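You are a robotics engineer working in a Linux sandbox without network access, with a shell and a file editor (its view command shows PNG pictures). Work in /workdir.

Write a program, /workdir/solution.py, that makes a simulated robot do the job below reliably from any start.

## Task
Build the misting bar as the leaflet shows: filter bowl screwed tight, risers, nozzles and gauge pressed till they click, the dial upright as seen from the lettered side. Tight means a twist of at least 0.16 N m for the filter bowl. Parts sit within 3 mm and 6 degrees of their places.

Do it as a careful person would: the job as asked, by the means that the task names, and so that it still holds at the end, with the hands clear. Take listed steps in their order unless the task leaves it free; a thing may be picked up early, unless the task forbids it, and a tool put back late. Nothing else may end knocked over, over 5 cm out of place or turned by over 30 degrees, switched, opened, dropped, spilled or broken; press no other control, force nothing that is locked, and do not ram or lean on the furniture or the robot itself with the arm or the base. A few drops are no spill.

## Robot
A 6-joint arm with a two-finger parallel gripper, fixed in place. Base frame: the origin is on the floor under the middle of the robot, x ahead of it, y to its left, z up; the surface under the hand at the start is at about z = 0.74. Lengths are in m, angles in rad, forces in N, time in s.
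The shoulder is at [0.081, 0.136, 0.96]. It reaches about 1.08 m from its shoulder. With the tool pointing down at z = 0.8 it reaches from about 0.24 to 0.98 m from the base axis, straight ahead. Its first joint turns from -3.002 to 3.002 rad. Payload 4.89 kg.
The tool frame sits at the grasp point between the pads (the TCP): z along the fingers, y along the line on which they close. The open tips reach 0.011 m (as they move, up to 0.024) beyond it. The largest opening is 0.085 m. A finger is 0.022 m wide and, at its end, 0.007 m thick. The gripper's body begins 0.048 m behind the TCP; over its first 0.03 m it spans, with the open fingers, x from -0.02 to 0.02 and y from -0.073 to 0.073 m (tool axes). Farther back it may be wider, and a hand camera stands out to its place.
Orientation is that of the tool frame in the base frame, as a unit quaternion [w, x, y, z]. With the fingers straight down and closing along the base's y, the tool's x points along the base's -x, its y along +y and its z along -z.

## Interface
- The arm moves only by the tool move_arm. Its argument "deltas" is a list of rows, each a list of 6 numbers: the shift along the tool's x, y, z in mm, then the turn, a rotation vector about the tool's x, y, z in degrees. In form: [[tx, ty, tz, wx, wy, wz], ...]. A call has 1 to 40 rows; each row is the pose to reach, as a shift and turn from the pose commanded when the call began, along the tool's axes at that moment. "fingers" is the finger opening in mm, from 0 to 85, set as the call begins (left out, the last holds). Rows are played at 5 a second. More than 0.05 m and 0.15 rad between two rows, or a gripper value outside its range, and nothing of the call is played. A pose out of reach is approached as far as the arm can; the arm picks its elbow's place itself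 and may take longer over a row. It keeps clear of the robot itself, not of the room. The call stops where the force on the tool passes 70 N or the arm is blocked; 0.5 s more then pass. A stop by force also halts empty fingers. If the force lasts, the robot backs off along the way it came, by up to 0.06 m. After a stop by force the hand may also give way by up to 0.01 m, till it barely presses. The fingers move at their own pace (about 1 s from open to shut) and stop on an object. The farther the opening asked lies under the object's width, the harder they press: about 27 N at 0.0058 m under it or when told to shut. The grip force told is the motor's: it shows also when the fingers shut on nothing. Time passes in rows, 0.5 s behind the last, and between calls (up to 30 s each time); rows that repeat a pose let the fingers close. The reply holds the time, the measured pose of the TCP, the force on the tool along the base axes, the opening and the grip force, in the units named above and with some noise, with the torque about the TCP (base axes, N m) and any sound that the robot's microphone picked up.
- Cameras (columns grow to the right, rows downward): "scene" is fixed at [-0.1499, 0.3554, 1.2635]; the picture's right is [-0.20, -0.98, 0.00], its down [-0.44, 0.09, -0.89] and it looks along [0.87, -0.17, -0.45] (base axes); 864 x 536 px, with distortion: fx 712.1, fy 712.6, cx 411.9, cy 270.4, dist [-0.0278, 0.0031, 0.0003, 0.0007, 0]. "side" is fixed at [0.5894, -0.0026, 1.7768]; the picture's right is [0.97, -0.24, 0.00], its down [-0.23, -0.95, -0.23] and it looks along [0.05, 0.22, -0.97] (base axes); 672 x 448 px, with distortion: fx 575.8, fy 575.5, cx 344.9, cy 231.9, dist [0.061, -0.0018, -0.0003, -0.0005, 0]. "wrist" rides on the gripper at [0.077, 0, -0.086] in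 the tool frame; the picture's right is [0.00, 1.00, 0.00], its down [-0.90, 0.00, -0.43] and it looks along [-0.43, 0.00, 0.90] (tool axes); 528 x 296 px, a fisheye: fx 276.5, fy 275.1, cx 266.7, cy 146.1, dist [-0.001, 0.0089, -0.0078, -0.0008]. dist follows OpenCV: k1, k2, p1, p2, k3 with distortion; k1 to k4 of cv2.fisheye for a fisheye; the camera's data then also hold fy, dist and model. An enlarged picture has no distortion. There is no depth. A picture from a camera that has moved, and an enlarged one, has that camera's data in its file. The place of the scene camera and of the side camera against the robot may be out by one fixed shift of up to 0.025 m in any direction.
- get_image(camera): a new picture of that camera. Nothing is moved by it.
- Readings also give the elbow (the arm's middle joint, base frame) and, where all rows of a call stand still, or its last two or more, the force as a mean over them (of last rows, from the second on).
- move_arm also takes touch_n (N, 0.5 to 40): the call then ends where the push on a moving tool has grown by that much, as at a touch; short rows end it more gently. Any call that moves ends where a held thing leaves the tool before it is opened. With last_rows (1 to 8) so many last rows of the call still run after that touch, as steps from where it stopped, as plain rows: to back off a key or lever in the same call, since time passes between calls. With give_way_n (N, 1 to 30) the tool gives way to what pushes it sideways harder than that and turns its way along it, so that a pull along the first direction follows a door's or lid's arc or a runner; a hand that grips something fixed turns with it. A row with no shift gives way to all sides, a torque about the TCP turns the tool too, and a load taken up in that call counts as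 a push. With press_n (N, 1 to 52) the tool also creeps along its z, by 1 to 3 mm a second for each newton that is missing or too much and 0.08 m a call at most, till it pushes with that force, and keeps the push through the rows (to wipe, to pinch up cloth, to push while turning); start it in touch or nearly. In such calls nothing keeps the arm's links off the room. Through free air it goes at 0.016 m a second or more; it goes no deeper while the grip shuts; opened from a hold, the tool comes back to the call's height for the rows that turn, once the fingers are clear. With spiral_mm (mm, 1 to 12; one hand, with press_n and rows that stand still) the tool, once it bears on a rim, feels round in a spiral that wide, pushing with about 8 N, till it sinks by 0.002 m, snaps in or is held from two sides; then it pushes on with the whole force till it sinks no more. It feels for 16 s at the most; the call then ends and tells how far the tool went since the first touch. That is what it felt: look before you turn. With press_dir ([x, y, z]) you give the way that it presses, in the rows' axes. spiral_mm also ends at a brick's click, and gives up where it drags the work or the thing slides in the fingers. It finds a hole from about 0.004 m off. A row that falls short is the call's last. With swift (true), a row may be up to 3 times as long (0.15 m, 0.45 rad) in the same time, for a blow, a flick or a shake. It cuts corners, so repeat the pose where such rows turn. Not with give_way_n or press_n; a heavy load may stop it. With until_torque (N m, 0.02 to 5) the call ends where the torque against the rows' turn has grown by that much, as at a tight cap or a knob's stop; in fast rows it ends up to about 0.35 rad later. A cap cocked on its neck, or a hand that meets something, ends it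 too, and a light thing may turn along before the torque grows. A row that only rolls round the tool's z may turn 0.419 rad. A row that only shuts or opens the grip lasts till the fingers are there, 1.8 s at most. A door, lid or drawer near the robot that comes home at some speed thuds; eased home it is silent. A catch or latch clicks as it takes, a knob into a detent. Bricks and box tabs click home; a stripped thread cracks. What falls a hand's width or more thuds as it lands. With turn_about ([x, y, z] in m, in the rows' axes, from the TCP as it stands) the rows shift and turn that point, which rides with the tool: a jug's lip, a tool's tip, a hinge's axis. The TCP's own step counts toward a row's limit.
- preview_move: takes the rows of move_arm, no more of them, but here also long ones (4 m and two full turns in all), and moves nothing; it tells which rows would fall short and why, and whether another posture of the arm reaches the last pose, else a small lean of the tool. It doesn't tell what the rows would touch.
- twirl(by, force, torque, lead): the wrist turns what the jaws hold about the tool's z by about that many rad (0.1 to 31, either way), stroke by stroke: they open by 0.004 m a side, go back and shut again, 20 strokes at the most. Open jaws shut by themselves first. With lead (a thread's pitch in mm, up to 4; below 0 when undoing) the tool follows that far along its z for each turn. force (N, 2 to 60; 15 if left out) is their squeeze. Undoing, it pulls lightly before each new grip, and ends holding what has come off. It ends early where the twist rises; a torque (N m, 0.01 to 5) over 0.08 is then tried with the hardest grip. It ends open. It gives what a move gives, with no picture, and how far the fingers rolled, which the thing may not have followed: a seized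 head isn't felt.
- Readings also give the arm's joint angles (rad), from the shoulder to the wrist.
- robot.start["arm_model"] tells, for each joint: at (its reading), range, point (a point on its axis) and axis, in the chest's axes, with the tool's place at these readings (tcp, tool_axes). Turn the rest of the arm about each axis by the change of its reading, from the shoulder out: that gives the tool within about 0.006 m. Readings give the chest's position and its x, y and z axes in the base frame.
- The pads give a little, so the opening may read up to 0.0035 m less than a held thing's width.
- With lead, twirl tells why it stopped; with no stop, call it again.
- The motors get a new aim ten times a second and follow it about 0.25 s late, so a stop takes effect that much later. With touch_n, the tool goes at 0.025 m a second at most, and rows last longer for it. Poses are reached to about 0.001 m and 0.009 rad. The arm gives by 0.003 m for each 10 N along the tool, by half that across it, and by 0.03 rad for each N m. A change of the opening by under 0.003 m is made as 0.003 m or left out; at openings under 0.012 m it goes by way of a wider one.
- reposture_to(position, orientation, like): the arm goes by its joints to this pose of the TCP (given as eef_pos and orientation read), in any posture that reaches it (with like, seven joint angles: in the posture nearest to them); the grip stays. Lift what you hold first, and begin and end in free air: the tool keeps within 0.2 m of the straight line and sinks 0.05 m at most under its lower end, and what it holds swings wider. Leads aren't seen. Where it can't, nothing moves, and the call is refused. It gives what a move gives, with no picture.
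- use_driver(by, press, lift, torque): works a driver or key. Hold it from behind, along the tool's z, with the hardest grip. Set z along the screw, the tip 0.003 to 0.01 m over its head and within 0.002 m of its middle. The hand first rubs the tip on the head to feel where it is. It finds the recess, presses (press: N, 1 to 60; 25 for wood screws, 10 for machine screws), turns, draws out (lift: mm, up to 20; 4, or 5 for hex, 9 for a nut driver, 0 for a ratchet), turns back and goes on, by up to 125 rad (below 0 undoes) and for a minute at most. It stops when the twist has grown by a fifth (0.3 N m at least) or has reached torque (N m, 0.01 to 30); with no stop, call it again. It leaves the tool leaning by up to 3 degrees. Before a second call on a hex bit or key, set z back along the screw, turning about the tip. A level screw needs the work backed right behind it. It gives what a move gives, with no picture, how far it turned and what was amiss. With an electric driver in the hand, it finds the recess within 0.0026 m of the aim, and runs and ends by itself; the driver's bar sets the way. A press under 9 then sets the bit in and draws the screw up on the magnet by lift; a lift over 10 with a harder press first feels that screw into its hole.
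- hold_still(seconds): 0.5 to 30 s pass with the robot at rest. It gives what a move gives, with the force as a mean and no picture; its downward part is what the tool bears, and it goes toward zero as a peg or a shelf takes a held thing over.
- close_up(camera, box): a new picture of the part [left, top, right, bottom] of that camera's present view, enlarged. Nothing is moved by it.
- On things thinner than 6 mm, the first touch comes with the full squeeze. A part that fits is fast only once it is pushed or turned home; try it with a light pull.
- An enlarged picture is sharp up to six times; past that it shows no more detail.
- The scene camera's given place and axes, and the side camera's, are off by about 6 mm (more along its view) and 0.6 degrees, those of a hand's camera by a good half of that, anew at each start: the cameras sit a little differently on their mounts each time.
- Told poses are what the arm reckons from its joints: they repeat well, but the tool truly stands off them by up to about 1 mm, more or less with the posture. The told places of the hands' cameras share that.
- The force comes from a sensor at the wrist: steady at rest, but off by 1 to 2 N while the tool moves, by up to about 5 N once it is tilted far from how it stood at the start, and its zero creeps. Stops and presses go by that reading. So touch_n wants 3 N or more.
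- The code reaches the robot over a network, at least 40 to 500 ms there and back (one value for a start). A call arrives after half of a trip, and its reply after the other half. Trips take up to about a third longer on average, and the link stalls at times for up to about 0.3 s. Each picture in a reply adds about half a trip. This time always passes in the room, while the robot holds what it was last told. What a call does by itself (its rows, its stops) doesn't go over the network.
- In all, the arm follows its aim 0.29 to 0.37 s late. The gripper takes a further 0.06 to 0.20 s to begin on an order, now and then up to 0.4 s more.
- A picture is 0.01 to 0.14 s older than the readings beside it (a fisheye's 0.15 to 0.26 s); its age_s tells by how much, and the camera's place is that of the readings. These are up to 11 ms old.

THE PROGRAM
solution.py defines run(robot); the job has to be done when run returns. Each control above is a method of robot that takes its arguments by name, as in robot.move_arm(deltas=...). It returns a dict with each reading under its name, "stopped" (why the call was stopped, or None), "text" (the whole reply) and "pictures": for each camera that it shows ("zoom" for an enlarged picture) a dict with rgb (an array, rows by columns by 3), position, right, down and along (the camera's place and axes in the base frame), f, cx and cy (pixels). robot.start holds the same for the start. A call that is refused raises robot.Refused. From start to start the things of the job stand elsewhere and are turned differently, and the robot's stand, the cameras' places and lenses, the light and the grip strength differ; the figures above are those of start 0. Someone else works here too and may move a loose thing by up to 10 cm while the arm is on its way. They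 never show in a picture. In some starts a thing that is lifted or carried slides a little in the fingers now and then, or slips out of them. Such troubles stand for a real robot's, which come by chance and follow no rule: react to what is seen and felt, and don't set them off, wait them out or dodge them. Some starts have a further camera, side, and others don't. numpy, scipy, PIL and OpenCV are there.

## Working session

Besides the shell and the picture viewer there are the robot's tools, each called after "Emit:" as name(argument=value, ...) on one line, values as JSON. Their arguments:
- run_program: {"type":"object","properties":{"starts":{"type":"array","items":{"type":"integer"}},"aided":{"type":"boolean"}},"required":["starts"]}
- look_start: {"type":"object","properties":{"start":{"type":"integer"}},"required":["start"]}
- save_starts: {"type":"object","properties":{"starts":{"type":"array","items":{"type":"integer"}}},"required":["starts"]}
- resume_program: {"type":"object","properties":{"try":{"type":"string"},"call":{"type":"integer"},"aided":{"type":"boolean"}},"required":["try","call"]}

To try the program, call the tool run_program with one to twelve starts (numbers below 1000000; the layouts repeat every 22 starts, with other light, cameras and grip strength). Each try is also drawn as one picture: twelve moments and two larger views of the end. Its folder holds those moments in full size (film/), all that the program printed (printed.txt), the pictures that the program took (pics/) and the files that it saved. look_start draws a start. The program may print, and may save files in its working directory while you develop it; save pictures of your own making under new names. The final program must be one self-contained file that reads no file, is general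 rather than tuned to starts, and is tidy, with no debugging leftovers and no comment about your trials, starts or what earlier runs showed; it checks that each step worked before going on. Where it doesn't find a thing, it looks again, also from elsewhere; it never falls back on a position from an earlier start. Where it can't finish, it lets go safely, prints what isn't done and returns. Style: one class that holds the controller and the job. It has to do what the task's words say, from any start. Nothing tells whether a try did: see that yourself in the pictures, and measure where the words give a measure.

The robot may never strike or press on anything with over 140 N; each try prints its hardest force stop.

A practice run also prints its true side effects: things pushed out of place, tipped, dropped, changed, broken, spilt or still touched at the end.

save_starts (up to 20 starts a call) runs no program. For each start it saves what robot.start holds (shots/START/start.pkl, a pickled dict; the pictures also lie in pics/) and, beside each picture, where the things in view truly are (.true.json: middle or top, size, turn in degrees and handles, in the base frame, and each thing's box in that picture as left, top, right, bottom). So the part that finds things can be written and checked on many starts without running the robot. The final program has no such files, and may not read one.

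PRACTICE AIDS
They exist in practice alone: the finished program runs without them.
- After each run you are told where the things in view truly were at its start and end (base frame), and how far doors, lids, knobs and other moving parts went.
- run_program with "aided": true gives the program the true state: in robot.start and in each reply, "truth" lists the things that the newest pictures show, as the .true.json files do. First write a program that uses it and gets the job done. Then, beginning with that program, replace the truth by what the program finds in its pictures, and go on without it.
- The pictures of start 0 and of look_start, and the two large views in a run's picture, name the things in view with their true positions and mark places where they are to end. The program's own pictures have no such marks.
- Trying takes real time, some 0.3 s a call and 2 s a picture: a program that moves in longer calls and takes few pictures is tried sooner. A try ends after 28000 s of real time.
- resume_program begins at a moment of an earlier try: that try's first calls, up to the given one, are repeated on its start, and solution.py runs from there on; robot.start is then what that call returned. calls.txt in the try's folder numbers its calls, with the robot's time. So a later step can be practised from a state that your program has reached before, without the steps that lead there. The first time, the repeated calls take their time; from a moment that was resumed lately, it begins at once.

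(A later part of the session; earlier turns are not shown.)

```bash
cd /workdir && sed -n 900,1330p core.py
```

```text
        cells = np.rint((((points - self.origin) @ self.axes)[..., :2] - MAP_CORNER) / CELL).astype(int)
        column, row = np.moveaxis(np.clip(cells, 0, [len(MAP_X) - 1, len(MAP_Y) - 1]), -1, 0)
        return layer[row, column]

    def hidden(self, pictures, heights):
        """For each height, the cells that no picture sees through to the bare table or to a known thing."""
        hidden = np.ones((len(heights), len(MAP_Y), len(MAP_X)), bool)
        for picture in pictures:
            bare = (picture.classes & WOOD > 0) & (picture.tones[..., 1] + picture.tones[..., 2] > -0.07)
            bare &= picture.tones[..., 0] > -0.35
            bare |= self.covered(picture, self.body + self.racks, self.fittings + self.parts)
            bare = cv2.erode((bare & np.isinf(picture.near)).astype(np.uint8), np.ones((3, 3)))
            bare = cv2.morphologyEx(bare, cv2.MORPH_OPEN, np.ones((9, 9)))
            hidden &= [self.flatten(picture, bare, height) == 0 for height in heights]
        return hidden

    def find_clutter(self, pictures):
        """Marks the cells that lie off the table or under big things such as the leaflet."""
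        hidden = self.hidden(pictures, [0.0])[0]
        self.clutter = cv2.morphologyEx(hidden.astype(np.uint8), cv2.MORPH_OPEN, np.ones((17, 17))) > 0
        self.table_end = MAP_X[np.sum(~hidden, axis=0) * CELL > 0.15].max()
        self.table_front = MAP_Y[np.sum(~hidden, axis=1) * CELL > 0.25].min()

    def map_obstacles(self, pictures):
        """Works out the distance to everything on the table that is neither the manifold, a rack nor a part."""
        x, y = np.meshgrid(MAP_X, MAP_Y)
        heights = np.arange(0, CLUTTER_TOP, 2 * CELL)
        blocked = self.hidden(pictures, heights) & (y > self.table_front + 0.015) & (x < self.table_end - 0.015)
        footprint = ndimage.binary_opening(blocked[0] & blocked[1], np.ones((5, 5)))
        near = ndimage.distance_transform_edt(~footprint) * CELL < 0.045
        for level, height in enumerate(heights):
            blocked[level] &= near if height < 0.14 else blocked[level - 1]
        # The leaflet stands behind the manifold and leans back from its lower edge.
        labels = ndimage.label(self.clutter & (y > 0.04) & (y < 0.3) & (x < self.table_end - 0.015))[0]
        behind = labels[(labels > 0) & (np.abs(x) < 0.2)]
        if len(behind) * CELL ** 2 > 0.005:
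            leaflet = labels == np.bincount(behind).argmax()
            columns = leaflet.any(axis=0)
            edge = MAP_Y[leaflet.argmax(axis=0)]
            slope, offset = stats.theilslopes(edge[columns], MAP_X[columns], method="joint")[:2]
            above = heights[:, None, None] > 0.012 + LEAFLET_SLOPE * (y - offset - slope * x)
            blocked &= ~(above & (ndimage.distance_transform_edt(~leaflet) * CELL < 0.05))
        self.block(ndimage.binary_opening(blocked, np.ones((1, 2, 2)))[:, ::2, ::2])

    def block(self, cells):
        self.distances = ndimage.distance_transform_edt(~cells).astype(np.float32) * 2 * CELL - CELL

    def unmap(self, part):
        """Takes a part off the map of obstacles, where it was drawn if the survey did not recognise it."""
        labels, count = ndimage.label(self.distances < 0)
        z, y, x = cells = np.nonzero(labels)
        gaps = self.gap_to(part, self.bench(MAP_X[2 * x], MAP_Y[2 * y], 2 * CELL * z))
        if not len(gaps) or gaps.min() > -0.002:
            return
        least, most = ndimage.extrema(gaps, labels[cells], np.arange(1, count + 1))[:2]
        labels[cells] *= (gaps > 0.012) & ~((least < 0.005) & (most < 0.09))[labels[cells] - 1]
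        self.block(labels > 0)

    # ---- surveying ----

    def unfold(self):
        """Brings an arm that starts folded over backwards into the kind of posture that all planning is made for."""
        if np.abs(self.joints(self.p[None], self.R[None])[0] - self.q).max() < 0.2:
            return
        pan = np.clip(np.arctan2(self.p[1], self.p[0]), -1.0, 1.0)
        q = np.array([pan, 0.0, 1.4, 1.4, np.pi / 2, pan])
        arm = self.links(q[None])
        self.note(self.call("reposture_to", position=arm.p[0].tolist(), like=np.insert(q, 2, 0.0).tolist(),
                            orientation=np.roll(Rotation.from_matrix(arm.R[0]).as_quat(), 1).tolist()))
        self.aim = self.p, self.R
        if np.abs(self.q - q).max() > 0.2:
            raise RuntimeError("the arm cannot unfold")

    def fixed_views(self):
        """Pictures from the cameras in the room, and then from the hand as it turns on the spot."""
        for camera, shot in self.robot.start["pictures"].items():
            if camera != "wrist":
                box = [0, 0, *shot["rgb"].shape[1::-1]]
                yield self.develop(self.call("close_up", camera=camera, box=box)["pictures"]["zoom"])
        for roll in (0.0, -1.4, -2.8, 1.4, 2.8):
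            self.follow(self.between([self.q, np.r_[self.q[:5], roll]]), fingers=OPEN / MM)
            yield self.photo(self.p + self.R @ [0, 0, 0.3], 0.5)

    def find_manifold(self):
        """Spots the manifold from afar and makes sure of it from above; returns that picture."""
        self.shift(max(TABLE_Z + 0.34 - self.p[2], 0) * UP, 0.04)
        for picture in self.fixed_views():
            for _ in range(3):
                score, origin, axes = self.spot_manifold(picture)
                if score < 0.17:
                    break
                self.place_manifold(origin, axes)
                if np.isfinite(picture.near).any() and score > 0.28 and self.register([picture], 0.012) > 0.2:
                    return picture
                self.viewpoint(self.origin, 0.46, self.axes @ [0, -0.5, 1], 0.0)
                picture = self.photo(self.origin, 0.36)
        raise RuntimeError("the manifold is nowhere to be seen")

    def sweep(self):
        """Looks at the whole bench from many sides; yields each picture."""
        for (x, y), lean, roll in SURVEY:
            if self.viewpoint(self.bench(x, y), 0.46, self.axes @ np.r_[lean, 1], roll):
                yield self.photo(self.bench(x, y), 0.30)

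    def survey(self):
        """Learns where the manifold, the racks, the parts and all else stand, and how the hand camera sits."""
        views, close_ups = [self.find_manifold()], []
        self.wood = views[0].wood
        self.find_clutter(views)
        for view in self.sweep():
            views.append(view)
            if len(views) < 4:
                self.find_clutter(views)
            ports = min(self.bench(np.array([-0.1, 0.09]), 0, BAR_TOP), key=lambda p: np.linalg.norm(p - self.p))
            if 2 < len(views) < 10:
                close_ups.append(self.photo(ports, 0.09))
        if self.register(views + close_ups, 0.014, [0.003] * 3 + [0.006] * 3) < 0.3:
            raise RuntimeError("the manifold cannot be measured")
        self.find_racks(views)
        self.find_clutter(views)
        self.find_parts(KIT, views)
        self.map_obstacles(views)

    def remeasure(self):
        """Measures the manifold anew: it stands loose on the table, and work on it can shift it."""
        before, self.disturbed = self.bar, False
        for slack in (0.005, 0.014):
            spot, direction = self.fittings[2].foot, self.bar.axes @ [0, -0.5, 1]
            pictures = [self.photo(spot, 0.14) for roll in (-1.5, 1.5) if self.viewpoint(spot, 0.3, direction, roll)]
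            if self.register(pictures, slack, lift=0.01 * MM) > 0.4:
                return
            self.place_manifold(before.origin, before.axes)
            self.viewpoint(before.origin, 0.46, direction, 0.0)
            score, origin, axes = self.spot_manifold(self.photo(before.origin, 0.36))
            if score > 0.1:
                self.place_manifold(np.r_[origin[:2], before.origin[2]], axes)
        self.place_manifold(before.origin, before.axes)

    def forget(self, part):
        """Drops a part from the known ones, and notes where to look for it."""
        self.parts = [other for other in self.parts if other is not part]
        self.last_seen = np.r_[middle(part)[:2], self.origin[2]]
        self.held = None if part is self.held else self.held

    @contextmanager
    def without(self, part, *stand_ins):
        """Leaves a part out of the known ones for a while."""
        known, self.parts = self.parts, [other for other in self.parts if other is not part] + list(stand_ins)
        try:
            yield
        finally:
            self.parts = known

    def loose(self, name):
        return [part for part in self.parts if part.name == name and not part.seated]

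    def take_stock(self, pictures):
        """Forgets loose parts that the pictures no longer show in their places, and looks for all that are missing."""
        for part in [part for part in self.parts if not part.seated or part.name == "strainer"
                     and self.solids(middle(part) + 0.02 * UP) > 0]:
            showing = [picture for picture in pictures if self.lookup(picture, middle(part), picture.near)[1]]
            if len(showing) > 1 and self.suits([part], showing, 0.002) < 0.35:
                self.forget(part)
        missing = list(KIT)
        for part in self.parts:
            missing.remove(part.name)
        self.find_parts(missing, pictures)

    def locate(self, name):
        """A loose part of this name. Where a part has gone missing, it looks there first, and then everywhere."""
        if self.last_seen is not None:
            spot, self.last_seen, pictures = self.last_seen, None, []
            for lean in ((0, -0.7), (0.5, 0.2), (-0.5, 0.2), (0, 0)):
                if self.viewpoint(spot, 0.34, self.axes @ np.r_[lean, 1]):
                    pictures.append(self.photo(spot, 0.19))
            self.take_stock(pictures)
            self.last_seen = None
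        if not self.loose(name):
            self.take_stock(list(self.sweep()))
        if not self.loose(name):
            raise RuntimeError("it is nowhere to be seen")
        return max(self.loose(name), key=self.promise)

    def settled(self, part, pictures):
        """The part fitted as resting on the table alone, if that suits the pictures about as well; else as it is."""
        pitch = min([np.pi / 2, -np.pi / 2, *part.shape.pitches], key=lambda slope: abs(np.sin(slope) - part.axis[2]))
        axis = np.cos(pitch) * unit(part.axis * [1, 1, 0] + 1e-9) + np.sin(pitch) * UP
        rest = piece(part.name, middle(part) - axis * part.shape.length / 2, axis)
        if axis @ part.axis < np.cos(0.2) or abs(underside(rest) - self.origin[2]) > 0.003:
            return part
        rest.foot[2] += self.origin[2] - underside(rest)
        rest.score = self.fit([rest], pictures, [0.003, 0.003, 0.0002, 0.001, 0.001, 0.1], 0.003)
        if abs(pitch) < 1:
            rest.foot[2] += TABLE_Z - underside(rest)
        return rest if rest.score > part.score - 0.07 else part

    def measure(self, part, pictures):
        """The pose, near the part's supposed one but turned in any way, that close pictures show."""
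        found, height = piece(part.name, part.foot, part.axis), part.shape.keys[0][1] * MM
        found.score = self.fit([found], pictures, [0.004] * 3 + [0.1] * 3, 0.008)
        for _ in range(3):
            found = max(found, self.recognise(part.name, found.foot + height * found.axis, height, pictures),
                        key=lambda trial: self.credit(trial) + 0.03 * trial.axis[2])
            if not 0.3 < found.score < 0.6:
                break
        return self.settled(found, pictures)

    def study(self, part, first=None):
        """Measures a part anew, in any pose, from here and from a little aside; returns the pictures."""
        radius = part.shape.length / 2 + 0.02
        pictures = [first or self.photo(middle(part), radius)]
        if self.sidestep(0.045, OPEN):
            pictures.append(self.photo(middle(part), radius))
        with self.without(part):
            found = self.measure(part, pictures)
            present = self.credit(found) and min(self.suits([found], [picture], 0) for picture in pictures) > 0.4
        if not present:
            self.forget(part)
            self.empty_spots.append(middle(part))
            raise RuntimeError("it is not where it was")
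        part.foot, part.axis, part.score = found.foot, found.axis, found.score
        self.unmap(part)
        self.table_end = max(self.table_end, np.max((self.skin(part) - self.origin) @ self.axes[:, 0]) + 0.002)
        return pictures

    # ---- planning grasps ----

    def grasps(self, form):
        """Ways to hold a shape across its axis: its foot and axis in the tool frame, and how firm the hold is."""
        grid = np.meshgrid(np.radians(np.arange(-165, 181, 15)), np.array([-10, -7.5, -4, 0, 4, 7.5, 10]) * MM,
                           np.array([0.5, 2, 3.5, 5, 6.5, 8, 10, 13, 18]) * MM, form.grips)
        angle, aside, deep, grip = (g.ravel() for g in grid)
        axis = np.stack([np.sin(angle), 0 * angle, -np.cos(angle)], -1)
        foot = np.stack([aside, 0 * aside, self.tip(form.girth) - deep], -1) - grip[:, None] * axis
        heights = np.arange(0.25, form.length / MM, 0.5) * MM
        line = foot[:, None] + heights[:, None] * axis[:, None]
        back = self.tip(form.girth) - line[..., 2]
        on_pad = np.minimum.reduce([0.011 - np.abs(line[..., 0]), back, 0.037 - back])
        excess = np.interp(heights, form.h, form.r) - form.girth / 2
        contact = np.sum(np.clip(on_pad / 0.005, 0, 1) * (np.abs(excess) < 0.3 * MM), axis=1) * 0.5 * MM
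        keep = (contact > 2 * MM) & ~np.any((on_pad > -0.003) & (excess > 0.3 * MM), axis=1)
        keep &= (grip == form.grips[0]) | (aside == 0) & (np.abs(axis[:, 0]) > 0.6)
        keep &= (np.abs(aside) < 0.008) | (np.abs(axis[:, 0]) > 0.8) & (form is SHAPES["strainer"])
        firm = np.sqrt(np.minimum(contact / min(contact.max(), 0.02), 1)) - 8 * np.abs(aside)
        firm -= 2 * np.abs(deep - 0.013) + 0.3 * (grip != form.grips[0])
        if form is SHAPES["gauge"]:
            firm -= 0.4 * ~self.faces_lens(axis)
        central = (aside == 0) & (deep > 0.009)
        return Record(foot=foot[keep], axis=axis[keep], firm=firm[keep], central=central[keep])

    @staticmethod
    def faces_lens(axis):
        """Whether the hand camera can see the top of a part that is held with this axis in the tool frame."""
        return axis @ unit(LENS) > 0.4

    def poses(self, grasps, foot, axis):
        """Tool poses for each grasp, at each azimuth about the axis, of a part that is placed thus."""
        first = across(axis)[0] if abs(axis[2]) < 0.9 else unit(np.cross(axis, np.cross(self.R[:, 1], axis)))
        y = turn(AZIMUTHS[:, None] * axis) @ first
        world = np.stack([np.cross(y, axis), y, 0 * y + axis], -1)
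        inner = np.reshape(grasps.axis, (-1, 3))
        y = unit([0, 1, 0] - inner * inner[:, 1:2])
        R = world @ np.stack([np.cross(y, inner), y, inner], -2)[:, None]
        return foot - (R @ np.reshape(grasps.foot, (-1, 1, 3, 1)))[..., 0], R

    @staticmethod
    def uprightness(R):
        """Zero for a tool that points straight down, less as it leans, and minus infinity where it leans too far."""
        return np.where(R[..., 2, 2] < -0.2, -0.3 * np.arccos(np.clip(-R[..., 2, 2], -1, 1)) ** 2, -np.inf)

    def ease(self, p, R, part, opening, rise, placed=True):
        """How well tool poses suit closing on the part, and rising from there: 0 at best, minus infinity at worst."""
        size, p, R = p.shape[:-1], p.reshape(-1, 3), R.reshape(-1, 3, 3)
        ease, closed = self.uprightness(R), min(part.shape.girth, opening)
        lowest = p[:, 2] + R[:, 2, 2] * self.tip(closed) - np.abs(R[:, 2, :2]) @ [0.011, closed / 2 + 0.007]
        ease[lowest < TABLE_Z] = -np.inf
        rows = np.flatnonzero(np.isfinite(ease))
        low, high = self.postures(p[rows], R[rows]), self.postures(p[rows] + rise * UP, R[rows])
        gap = np.where(np.abs(high - low).sum(axis=1) < 2, 1.0, -1.0)
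        for q, width, skip in ((low, opening, [] if placed else [part]), (low, closed, [part]),
                               ((low + high) / 2, opening, [part]), (high, opening, [part])):
            good = gap > 0.8 * MM
            if good.any():
                gap[good] = np.minimum(gap[good], self.clearance(q[good], width, skip, 0.005))
        strain = np.maximum(0.6 - high[:, 2], 0) + np.maximum(np.abs(low[:, 4] - 1.5) - 0.8, 0)
        strain += 0.3 * sum(np.abs(high - q).max(axis=1) < 0.3 for q in self.dead_ends)
        cost = 1.2 * (1 - gap / 0.005) ** 2 + strain + 0.02 * np.abs(high - self.q).sum(axis=1)
        ease[rows] -= np.where(gap > 0.8 * MM, cost, np.inf)
        return ease.reshape(size)

    def rests(self, part):
        """Poses in which the part could lie in the open; those with its top toward the robot come first."""
        spots = self.bench(*np.meshgrid(MAP_X[::4], MAP_Y[MAP_Y > self.table_front + 0.07][::4])).reshape(-1, 3)
        free = np.minimum.reduce([self.solids(spots + 0.01 * UP, [part], 0.08), self.room(spots + 0.01 * UP),
                                  self.room(spots + 0.1 * UP) - 0.06])
        merit = free - 0.15 * np.abs(np.linalg.norm((spots - SHOULDER)[:, :2], axis=1) - 0.62)
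        merit -= 0.02 * np.linalg.norm(spots - part.foot, axis=1)
        places = []
        for _ in range(3):
            places.append(np.r_[spots[np.argmax(merit), :2], TABLE_Z + part.shape.radius])
            merit[np.linalg.norm(spots - places[-1], axis=1) < 0.1] = -np.inf
        rests = []
        for angles in ([0], [50, -50], [100, -100], [180]):
            for place in places:
                axes = heading(np.arctan2(*(SHOULDER - place)[1::-1]) + np.radians(angles))
                rests += [piece(part.name, place - axis * part.shape.length / 2, axis) for axis in axes]
        return rests

    def leaning(self, rest, pitch):
        """A pose with one end raised from a lying one, so that a part which is let go in it falls into the other."""
        axis = np.cos(pitch) * rest.axis + np.sin(pitch) * UP
        part = piece(rest.name, rest.foot + (rest.axis - axis) * rest.shape.length * (pitch < 0), axis)
        part.foot[2] += self.origin[2] - underside(part)
        return part

    def choose(self, part, goal, least=-np.inf, lift=MM):
        """The best grasp that takes the part to this height over the goal, if there is one of the least merit."""
        grasps, best = self.grasps(part.shape), None
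        p, R = self.poses(grasps, part.foot, part.axis)
        goal_p, goal_R = self.poses(grasps, goal.foot + lift * UP, goal.axis)
        bound = grasps.firm + self.uprightness(R).max(axis=1) + self.uprightness(goal_R).max(axis=1)
        for spare, handicap in ((0.014, 0.0), (0.008, 0.1)):
            opening = 2 * part.shape.radius + spare
            for rows in np.array_split(np.argsort(-bound), 16):
                rows = rows[bound[rows] - handicap > least + 0.15]
                if not len(rows):
                    break
                lifting = self.ease(p[rows], R[rows], part, opening, HOVER)
                merit = grasps.firm[rows] + lifting.max(axis=1) - handicap
                good = merit > least
                merit[good] += self.ease(goal_p[rows[good]], goal_R[rows[good]], part, part.shape.girth + 0.01,
                                         part.shape.entry + 0.02, False).max(axis=1)
                if merit.max() > least:
                    least, pose = merit.max(), (rows[np.argmax(merit)], np.argmax(lifting[np.argmax(merit)]))
                    best = Record(p=p[pose], R=R[pose], opening=opening, merit=least, goal=goal)
        return best

    def plan(self, part, goal):
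        """A grasp that takes the part to its goal, or else to a rest from which it can be taken better; or None."""
        best = self.choose(part, goal)
        least = best.merit if best else -np.inf
        if least > -0.3:
            return best
        for rest in self.rests(part):
            there = self.choose(part, self.leaning(rest, -0.42 * (part.axis[2] < -0.7)), least + 0.3, 0.006)
            if there:
                with self.without(part, rest):
                    onward = self.choose(rest, goal, least + 0.3)
                merit = min(there.merit, onward.merit) - 0.3 if onward else min(there.merit, 0) - 1.5
                if merit > least:
                    best, least = there, merit
                if onward and onward.merit > min(there.merit, -0.3):
                    break
        return best

    # ---- handling ----

    def go(self, p, R, width):
        """Travels to a tool pose; one that cannot be reached is avoided from then on."""
        q = self.postures(p[None], R[None])[0]
        if not (np.all(np.isfinite(q)) and self.travel(q, width)):
            self.dead_ends.append(q)
            raise RuntimeError("the way is blocked")

    def shift(self, offset, step=0.015, **options):
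        return self.play(*self.line(self.aim[0] + offset, self.aim[1], step), **options)

    def wait(self, rows=1, **options):
        return self.play(*(np.repeat(pose[None], rows, 0) for pose in self.aim), **options)

    def over(self, p, R):
        """The lowest point well over a tool pose at which the hand has room to open wide."""
        points = p + np.r_[HOVER:0.17:0.02, 0.04, 0.02, 0.0][:, None] * UP
        q = self.postures(points, np.repeat(R[None], len(points), 0))
        return points[np.argmax(self.clearance(q, OPEN, [self.held], 0.01))]

    def rise(self):
        """Lifts the hand straight up into free air."""
        self.play(*self.line(self.over(*self.aim), self.aim[1], 0.015))

    def zero_load(self):
        self.tare, self.load = self.tare + self.load, np.zeros(6)

    def unload(self):
        """Backs off by as much as the arm has given under its load."""
        for least in (4, 7, 7):
            force = self.load[:3] @ self.R
            if np.linalg.norm(force) > least:
                self.shift(self.R @ (force * [0.2, 0.2, 0.4]) * MM, 0.01)

    def clasp(self, part, p, R, opening):
        """Comes down on the part from above with the fingers open, and closes them on it."""
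        self.go(p + HOVER * UP, R, opening)
        self.zero_load()
        if not self.play(*self.line(p, R, 0.005), touch_n=6):
            if self.p[2] - p[2] > 0.003:
                raise RuntimeError("the fingers met something")
            self.shift(0.001 * UP)
        self.close(part, opening)

    def close(self, part, opening):
        self.wait(fingers=0)
        if not -0.0035 < self.width - part.shape.girth < 0.001:
            self.wait(2)
        if not -0.0035 < self.width - part.shape.girth < 0.001:
            self.wait(fingers=opening / MM)
            raise RuntimeError("the fingers did not close on it")
        self.take_up(part, part)

    def take_up(self, part, seen):
        """Notes that the part is in the fingers, in the pose that was seen but centred between them."""
        axis, pinch = unit(seen.axis @ self.R * [1, 0, 1]), nearest(seen, self.p + 0.01 * self.R[:, 2])
        foot = (pinch - self.p) @ self.R * [1, 0, 1] - (pinch - seen.foot) @ seen.axis * axis
        self.held, self.grip = part, Record(foot=foot, axis=axis)
        part.foot, part.axis = self.p + self.R @ foot, self.R @ axis

    def lift(self):
        """Lifts what is in the fingers, gently at first; lets go of it if it turns out to be fast on something."""
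        p = self.aim[0] + LIFT * np.linspace(0.2, 1, 10)[:, None] ** 2 * UP
        if not self.play(p, np.repeat(self.aim[1][None], len(p), 0), touch_n=8):
            self.disturbed = True
            self.release()
            raise RuntimeError("it does not come away")

    def release(self):
        """Lets go without pushing or pulling, and lifts the hand clear."""
        self.unload()
        part, self.held = self.held, None
        self.wait(fingers=(part.shape.girth + 0.01) / MM)
        self.rise()
```

```bash
cd /workdir && sed -n 1330,1815p core.py
```

```text
    def way_out(self, part):
        """The side to which a lying part has to roll the least before it is easy to grasp, or else has most room."""
        def gap(trial):
            return min(self.solids(self.skin(trial), [part]).min(), self.room(self.skin(trial)).min())

        best, best_way, least = -np.inf, None, min(gap(part) - 0.0005, 0)
        for way in np.array([[1], [-1]]) * across(part.axis)[0]:
            for distance in (0.01, 0.02, 0.035, 0.05, 0.07):
                moved = piece(part.name, part.foot + distance * way, part.axis)
                if gap(moved) < least:
                    break
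                with self.without(part, moved):
                    plan = self.choose(moved, moved, best + 15 * distance)
                merit = plan.merit - 15 * distance if plan else distance - 9
                if merit > best:
                    best, best_way = merit, way
        return best_way

    def roll_free(self, part):
        """Rolls a lying part under the shut fingertips, away from whatever is too close to it; True if it could."""
        form, side = part.shape, self.way_out(part) if abs(part.axis[2]) < 0.7 else None
        if side is None:
            return False
        low, high = form.bands[:2, form.bands[2] > form.girth / 2 - 0.3 * MM]
        crest = part.foot + part.axis * (low.min() + high.max()) / 2 + form.girth / 2 * UP
        grid = np.meshgrid(np.radians([0, 15, 30, 45, 60]), AZIMUTHS[::2], AZIMUTHS[::6], np.array([-4, -1, 2]) * MM)
        lean, azimuth, yaw, ahead = (g.ravel() for g in grid)
        upright = np.stack([np.cross(UP, side), side, -UP], -1)
        R = turn(lean[:, None] * heading(azimuth)) @ turn(yaw[:, None] * UP) @ upright
        edge = np.column_stack([-np.tanh(R[:, 2, :2] * 8) * [0.011, 0.007], 0 * lean + self.tip(0)])
        p = crest + ahead[:, None] * side - (R @ edge[..., None])[..., 0]
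        ease = self.ease(p, R, part, 0.0, 0.03, False) - 30 * ahead
        if not np.isfinite(ease).any():
            return False
        best = np.argmax(ease)
        travel = 0.5 * form.radius - ahead[best]
        self.wait(fingers=0)
        self.go(p[best] + 0.03 * UP, R[best], 0.0)
        self.zero_load()
        self.shift(-0.034 * UP, 0.002, touch_n=4)
        self.shift(2 * travel * side, 0.003, press_n=5, press_dir=(-UP @ self.R).tolist())
        self.shift(0.03 * UP, 0.005)
        part.foot = part.foot + travel * side
        return True

    def clear_around(self, part):
        """Lays aside the nearest loose part that leaves no room for a finger beside this one; True if there was one."""
        others = [other for other in self.parts if not other.seated and other is not part]
        gaps = [self.gap_to(part, self.samples(other, middle(part))[:, :3]).min() for other in others]
        for other in (others[k] for k in np.argsort(gaps) if gaps[k] < 0.018):
            if self.choose(other, other):
                self.lay_down(self.pick(other, self.rests(other)[0], clearing=False))
                return True
        return False

    def pick(self, part, goal, clearing=True):
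        """Measures the part from close by and lifts it; returns the pose that this grasp can take it to.

        Where it cannot be grasped well, what is in the way is laid aside, or the part is rolled into the open.
        """
        plan = self.plan(part, goal)
        for attempt in range(7):
            hover = plan and self.over(plan.p, plan.R)
            if plan and self.clearance(self.postures(hover[None], plan.R[None]), OPEN)[0] > 0.002:
                self.go(hover, plan.R, OPEN)
            else:
                self.viewpoint(middle(part), 0.22, UP)
            self.study(part)
            plan = self.plan(part, goal)
            cramped = plan is None or plan.merit < -0.6 and attempt < 2 and self.hemmed_in(part)
            if cramped and (clearing and self.clear_around(part) or self.roll_free(part)):
                plan = self.plan(part, goal)
            elif plan is None:
                break
            elif np.trace(self.R.T @ plan.R) > 1 + 2 * np.cos(0.6) or attempt > 2:
                self.clasp(part, plan.p, plan.R, plan.opening)
                self.lift()
                return plan.goal
        raise RuntimeError("there is no way to grasp it")

    def hemmed_in(self, part):
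        """Whether the part is lying and something is in the way of a finger on either side of it."""
        beside = np.array([[1], [-1]]) * across(part.axis)[0] * (part.shape.radius + 0.008)
        return abs(part.axis[2]) < 0.5 and self.solids(middle(part) + beside, [part], 0.02).min() < 0.012

    def grip_photo(self):
        """A picture of the held part in which only edges count, since the fingers shade its colours."""
        picture = self.photo(middle(self.held), self.held.shape.length / 2 + 0.015)
        picture.classes = ~np.zeros_like(picture.classes)
        return picture

    def fit_grip(self, pictures):
        """The pose of the held part that the pictures show, and whether it has slid in the fingers.

        The clear bowl has too few edges to tell.
        """
        part = self.held
        pivot = nearest(part, self.p + 0.01 * self.R[:, 2])
        sight = unit(pivot - pictures[0].position)

        def merit(trial):
            slide = np.linalg.norm(nearest(trial, pivot) - pivot) + abs((trial.foot - part.foot) @ part.axis)
            return trial.score - 5 * slide - 0.2 * np.linalg.norm(trial.axis - part.axis)

        with self.without(part):
            still = piece(part.name, part.foot, part.axis)
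            still.score = self.fit([still], pictures, [0.0005] * 3 + [0.005] * 3, 0.001, self.R, pivot=pivot)
            trials = [piece(part.name, pivot + slide + swing @ (part.foot - pivot), swing @ part.axis)
                      for slide in (-0.005 * sight, 0.0, 0.005 * sight, -0.012 * UP, -0.02 * UP)
                      for swing in turn(np.radians(np.arange(-20, 21, 5))[:, None] * self.R[:, 1])]
            for trial in trials:
                trial.score = self.suits([trial], pictures, 0.009)
            trials = sorted(trials, key=merit)[-4:]
            for trial in trials:
                spread = [0.004, 0.0007, 0.004, 0.005, 0.05, 0.005]
                trial.score = self.fit([trial], pictures, spread, 0.009, self.R, pivot=pivot)
        best = max(trials, key=merit)
        pictures[0].still, pictures[0].best = still, best  # DEV
        slid = merit(best) > still.score + 0.05 and part.name != "bowl"
        return best if slid else still, slid

    def check_grip(self, free=True):
        """Looks whether the held part has slid in the fingers; returns the picture and the pose that it shows.

        What lies behind the part can pass for it. So a hand that is free to move looks from a second place too.
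        """
        picture = self.grip_photo()
        seen, slid = self.fit_grip([picture])
        if slid and free:
            start, first = self.aim, (self.p, self.R)
            self.sidestep(0.02, self.width)
            views = [(picture, *first), (self.grip_photo(), self.p, self.R)]
            self.go(*start, self.width)
            for view, p, R in views:
                view.position, view.axes = self.p + self.R @ R.T @ (view.position - p), view.axes @ R @ self.R.T
            seen, slid = self.fit_grip([view for view, _, _ in views])
        if slid:
            self.take_up(self.held, seen)
        return picture, seen

    def bring(self, goal, height, lift=MM):
        """Carries the held part to this height over the goal, however it has come to sit in the fingers."""
        part = self.held
        for _ in range(4):
            p, R = self.poses(self.grip, goal.foot + lift * UP, goal.axis)
            ease = self.ease(p[0], R[0], part, part.shape.girth + 0.01, height, False)
            if not np.isfinite(ease).any():
                raise RuntimeError("it sits badly in the fingers")
            self.go(p[0, np.argmax(ease)] + (height - lift) * UP, R[0, np.argmax(ease)], self.width)
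            view = self.check_grip()
            if np.linalg.norm(part.foot - goal.foot - height * UP) < 0.008 and part.axis @ goal.axis > np.cos(0.15):
                return view
        raise RuntimeError("it keeps moving in the fingers")

    def lower(self, goal, height, step, **options):
        """Moves the held part in a straight line to this height over the goal; True if nothing stopped it."""
        R = turn(np.cross(self.aim[1] @ self.grip.axis, goal.axis)) @ self.aim[1]
        return self.play(*self.line(goal.foot + height * UP - R @ self.grip.foot, R, step), **options)

    def lay_down(self, rest):
        self.bring(rest, 0.025, 0.006)
        self.zero_load()
        self.lower(rest, -0.003, 0.002, touch_n=3)
        self.release()

    def press(self, force, rows=8, **options):
        return self.wait(rows, press_n=force, press_dir=(-UP @ self.R).tolist(), **options)

    def insert(self, goal, stop):
        """Slides the held part onto its seat, to this height over it, feeling for the way if it lands on the rim."""
        part, entry = self.held, self.held.shape.entry
        view = self.bring(goal, entry + 0.02)
        if part.name == "gauge" and self.faces_lens(self.grip.axis):
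            swing = turn(self.dial_error(*view) * UP)
            R = swing @ turn(np.cross(part.axis, UP)) @ self.R
            p = goal.foot - R @ self.grip.foot
            if self.ease(p, R, part, part.shape.girth + 0.01, entry + 0.02, False) > -1.0:
                self.go(p + (entry + 0.02) * UP, R, self.width)
        self.zero_load()
        self.clicked, self.screwed = False, 0.0
        if self.lower(goal, entry + 0.008, 0.006, touch_n=7):
            self.zero_load()
            self.lower(goal, stop, 0.003, touch_n=5)
        entered = min(0.7 * entry, stop + 0.014)
        for least, options in ((0.007, {}), (0.0105, {"spiral_mm": 4}), (0.0105, {"spiral_mm": 3})):
            if not self.clicked and part.foot[2] - goal.foot[2] > min(stop + least, entered):
                self.press(7, 5, **options)
        if not self.clicked and part.foot[2] - goal.foot[2] > entered:
            self.lift()
            raise RuntimeError("it does not go in")

    def swivel(self, part, angle, step=0.14, **options):
        """Turns the hand about the part's upright axis."""
        swings = turn(np.linspace(0, angle, int(abs(angle) / step) + 2)[1:, None] * UP)
        return self.play(part.foot + swings @ (self.aim[0] - part.foot), swings @ self.aim[1], **options)

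    def grip_to_turn(self, part, angle, opening):
        """Grips the part on its seat such that it can be turned; returns how much of the angle one stroke allows."""
        grasps = self.grasps(part.shape)
        p, R = (pose[grasps.central] for pose in self.poses(grasps, part.foot, UP))
        ease = self.ease(p, R, part, opening, HOVER)
        q = self.joints(p.reshape(-1, 3), R.reshape(-1, 3, 3)).reshape(*ease.shape, 6)
        way, best = int(np.sign(angle)) or 1, (-np.inf, None, 0)
        smooth = np.abs(np.roll(q, -way, 1) - q).sum(axis=2) < 1.5
        for steps in range(1, min(int(abs(angle) / AZIMUTHS[1]) + 2, 20)):
            ease = np.where(smooth, np.minimum(ease, np.roll(ease, -way, 1)), -np.inf)
            reach = min(steps * AZIMUTHS[1], abs(angle))
            merit = grasps.firm[grasps.central, None] + ease + 0.5 * np.log(reach + 0.01)
            if merit.max() > best[0]:
                best = merit.max(), np.unravel_index(merit.argmax(), merit.shape), way * reach
        if best[1] is None:
            raise RuntimeError("there is no room to turn it")
        self.clasp(part, p[best[1]], R[best[1]], opening)
        return best[2]

    def push(self, part):
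        """Presses the part home from above with the shut fingertips."""
        angle = np.radians([0, 15, -15, 30, -30])
        axis = np.stack([np.sin(angle), 0 * angle, -np.cos(angle)], -1)
        touch = np.stack([-0.005 * np.sign(angle), 0 * angle, 0 * angle + self.tip(0)], -1)
        p, R = self.poses(Record(foot=touch - part.shape.length * axis, axis=axis), part.foot, UP)
        ease = self.ease(p, R, part, 0.0, 0.04, False)
        if not np.isfinite(ease).any():
            raise RuntimeError("there is no room to push it")
        best = np.unravel_index(ease.argmax(), ease.shape)
        self.wait(fingers=0)
        self.go(p[best] + 0.03 * UP, R[best], 0.0)
        self.zero_load()
        self.shift(-0.036 * UP, 0.002, touch_n=4)
        self.press(36 if part.shape.clicks else 8, 12)
        self.unload()
        self.rise()

    # ---- the job ----

    def dial_error(self, picture, gauge):
        """The turn about the vertical that would set the dial upright, read from its red needle."""
        first = unit(np.cross(np.cross(gauge.axis, self.bar.axes[:, 0]), gauge.axis))
        grid = np.mgrid[-140:141, -140:141].transpose(1, 2, 0) * 0.1 * MM
        face = gauge.foot + gauge.shape.length * gauge.axis + grid @ [first, np.cross(gauge.axis, first)]
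        tint, seen = self.lookup(picture, face, picture.tones[..., 1])
        seen &= np.linalg.norm(grid, axis=2) < 0.014
        red = tint[seen] - np.median(tint[seen]) if seen.mean() > 0.4 else np.zeros(1)
        if np.percentile(red, 99.5) < 0.08:
            raise RuntimeError("its dial cannot be read")
        spots = grid[seen][red > 0.45 * np.percentile(red, 99.5)]
        way = cv2.fitLine((spots / MM).astype(np.float32), cv2.DIST_HUBER, 0.3, 0.001, 0.001)[:2, 0]
        way = way * np.sign(way @ spots.mean(axis=0))
        return (NEEDLE - np.arctan2(way[1], way[0]) + np.pi) % (2 * np.pi) - np.pi

    def set_dial(self, gauge, goal):
        """Turns the gauge in its port, before it is pressed home, until the dial is upright."""
        for _ in range(12):
            if self.held and self.faces_lens(self.grip.axis):
                error = self.dial_error(*self.check_grip(free=False))
                if abs(error) < np.radians(1.5):
                    return
                if abs(error) < 0.2:
                    self.swivel(gauge, error)
                    continue
                self.release()
            else:
                if self.held:
                    self.release()
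                self.viewpoint(middle(gauge), 0.2, UP)
                picture = self.study(gauge)[0]
                if not self.upright_on(gauge, goal):
                    raise RuntimeError("it is not in its seat")
                error = self.dial_error(picture, gauge)
            gauge.foot, gauge.axis = goal.foot + MM * UP, UP
            self.swivel(gauge, self.grip_to_turn(gauge, error, gauge.shape.girth + 0.012))
            if abs(error) < 0.1 and not self.faces_lens(self.grip.axis):
                return
        raise RuntimeError("its dial does not come upright")

    def tighten(self, bowl, goal):
        """Screws the bowl down, stroke by stroke, until it resists with more than the twist that is asked for.

        The twist is taken from how the load falls as the fingers open, since the sensor's zero moves with the wrist.
        """
        if self.held:
            self.release()
        opening = bowl.shape.girth + 0.02
        bowl.foot, bowl.axis = goal.foot + THREAD_DEPTH * UP, UP
        stroke = self.grip_to_turn(bowl, -2 * np.pi, opening)
        start, self.disturbed = self.aim, True
        for _ in range(60):
            self.zero_load()
            step = 0.14 if self.screwed - stroke < 0.9 * THREAD_ANGLE else 0.07
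            if not self.swivel(bowl, stroke, step, until_torque=1.2 * TIGHT):
                for _ in range(4):
                    if self.twist(bowl) < 1.6 * TIGHT:
                        self.swivel(bowl, -0.035)
            self.wait(2)
            twist, self.held = self.twist(bowl), None
            self.wait(fingers=opening / MM)
            self.wait(2)
            back = np.arctan2(np.cross(self.R[:, 1], start[1][:, 1])[2], start[1][:, 1] @ self.R[:, 1])
            back = (back + 0.3) % (2 * np.pi) - 0.3
            self.screwed += back
            if twist - self.twist(bowl) > TIGHT:
                return self.rise()
            if self.screwed > 2 * THREAD_ANGLE:
                break
            bowl.foot, bowl.axis = goal.foot + THREAD_DEPTH * UP, UP
            self.swivel(bowl, back)
            self.play(*self.line(*start, 0.01))
            self.close(bowl, opening)
        self.screwed = 0.0
        raise RuntimeError("it does not come tight")

    def twist(self, part):
        """The torque on the hand about the part's upright axis."""
        return self.load[5] + np.cross(self.p - part.foot, self.load[:3])[2]

    def captive(self):
        """Whether the held part, which has not clicked, resists a light pull or a push to either side."""
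        self.unload()
        self.shift(0.004 * UP, 0.002)
        self.clicked = self.load[2] < -7
        pushes = []
        for way in () if self.clicked else (0.003, -0.006, 0.003):
            self.shift(way * self.R[:, 1], 0.002)
            self.wait(2)
            pushes.append(self.load[:3] @ self.R[:, 1])
        self.shift(-0.003 * UP, 0.002)
        return self.clicked or pushes[1] - pushes[0] > 3

    @staticmethod
    def upright_on(part, goal):
        """Whether the part stands in its seat, home or not."""
        offset = part.foot - goal.foot
        return np.hypot(*offset[:2]) < 0.005 and part.axis[2] > np.cos(0.12) and abs(offset[2]) < 0.011

    def secure(self, part, goal):
        """Takes a part that is in its seat the rest of the way, lets go of it and checks that it is home."""
        if part.name == "bowl":
            self.tighten(part, goal)
            if self.screwed > 0.75 * THREAD_ANGLE:
                part.foot, part.axis, part.seated = goal.foot, UP, True
                return
        elif part.name == "gauge" and not self.clicked:
            self.set_dial(part, goal)
        for force in (22, 28):
            if self.held and part.shape.clicks and not self.clicked:
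                self.press(force)
        if self.held and part.shape.clicks and not self.clicked and not self.captive():
            self.lift()
            self.set_aside()
            raise RuntimeError("it missed its seat")
        if self.held:
            self.release()
        for pushes in range(3):
            self.wait(fingers=OPEN / MM)
            pressed = self.clicked or pushes or not part.shape.clicks
            part.foot, part.axis = goal.foot, UP
            glance = self.photo(middle(part), part.shape.length / 2 + 0.02)
            part.score = self.suits([part], [glance], 0.002)
            if part.score < 0.6 or part.name == "bowl" or part.shape.clicks and not self.clicked:
                self.study(part, glance)
            if not self.upright_on(part, goal):
                raise RuntimeError("it is not in its seat")
            if pressed and part.foot[2] - goal.foot[2] < 0.003:
                part.foot, part.axis, part.seated = goal.foot, UP, True
                return
            if part.name == "bowl" or pushes == 2:
                raise RuntimeError("it is not home")
            self.push(part)

    def install(self, goal):
        """Tries to fit a part of the goal's kind in the goal's pose, and ends with an empty hand.

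        A part that stands in its seat but will not go home is taken out again at every other try.
        """
        name, failures, stubborn = goal.name, 0, False
        stop = {"bowl": THREAD_DEPTH - 0.001, "gauge": 0.004}.get(name, -0.001)
        self.clicked = False
        for _ in range(8):
            fitting = False
            try:
                if self.held and (failures > 1 or self.held.name != name):
                    failures = 0
                    self.set_aside()
                if self.disturbed and not self.held:
                    self.remeasure()
                part = self.held or self.locate(name)
                part = next((other for other in self.loose(name) if self.upright_on(other, goal)), part)
                stubborn = not self.held and not stubborn and self.upright_on(part, goal)
                if not self.held and not stubborn:
                    reached = self.pick(part, goal)
                    if reached is not goal:
                        self.lay_down(reached)
                        continue
                fitting = True
                if self.held:
                    self.insert(goal, stop)
                return self.secure(part, goal)
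            except RuntimeError as trouble:
                print(f"{name}: {trouble}")
                failures += 1
                self.disturbed |= fitting
                self.back_off(goal)
        if self.held:
            self.set_aside()

    def back_off(self, goal):
        """Gets the hand into free air after a step went wrong; a part that is in its seat is left there."""
        try:
            if self.held and self.upright_on(self.held, goal):
                self.release()
            elif self.clearance(self.q[None], self.width, [self.held], laden=bool(self.held))[0] < 0.02:
                self.rise()
        except RuntimeError as trouble:
            print(f"{goal.name}: {trouble}")

    def set_aside(self):
        """Lays the held part down in the open; one that sits too badly for that is let go where it touches down."""
        part = self.held
        rests = [(self.leaning(rest, pitch), 0.02 * k + 0.3 * abs(pitch))
                 for k, rest in enumerate(self.rests(part)) for pitch in (0, -0.5, 0.5, 1.0)]
        ease = [self.ease(*self.poses(self.grip, rest.foot + 0.006 * UP, rest.axis), part, part.shape.girth + 0.01,
                          0.03, False).max() - cost for rest, cost in rests]
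        rest = rests[np.argmax(ease)][0]
        try:
            self.lay_down(rest)
        except RuntimeError:
            if not self.held:
                raise
            self.touch_down(middle(rest))
        if abs(part.axis[2]) > 0.1 or underside(part) > TABLE_Z + 0.004:
            self.forget(part)

    def touch_down(self, spot):
        """Lowers the upright hand on a spot until the held part or the fingers reach the table, and lets go."""
        R = turn(AZIMUTHS[:, None] * UP) @ np.diag([-1.0, 1.0, -1.0])
        p = np.resize(np.r_[spot[:2], TABLE_Z + self.tip(0) + 0.003], (len(R), 3))
        best = np.argmax(self.ease(p, R, self.held, self.held.shape.girth + 0.01, 0.12, False))
        self.go(p[best] + 0.12 * UP, R[best], self.width)
        self.zero_load()
        self.play(*self.line(p[best], R[best], 0.004), touch_n=4)
        self.release()

    def undone(self, goals):
        seated = [part for part in self.parts if part.seated]
        return [goal for goal in goals
                if not any(part.name == goal.name and self.upright_on(part, goal) for part in seated)]

    def build(self):
        """Goes through the steps in their order; where one fails, it looks over the whole bench and tries again."""
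        for attempt in range(3):
            if attempt:
                self.take_stock(list(self.sweep()))
            for step in self.steps:
                for goal in self.undone(step):
                    self.install(goal)
                if self.undone(step):
                    break
            else:
                return

    def work(self):
        """Does the job, leaves the hand empty and clear, and tells what is not done."""
        for stage in (self.unfold, self.survey, self.build):
            try:
                stage()
            except Exception as trouble:
                print(f"Stopped: {trouble}")
                break
        try:
            if self.held:
                self.set_aside()
            self.rise()
        except RuntimeError as trouble:
            print(f"While clearing away: {trouble}")
        missing = [goal.name for step in self.steps for goal in self.undone(step)]
        print(f"Not fitted: {', '.join(missing)}." if missing else "The misting bar is built.")


def run(robot):
    Assembler(robot).work()
```

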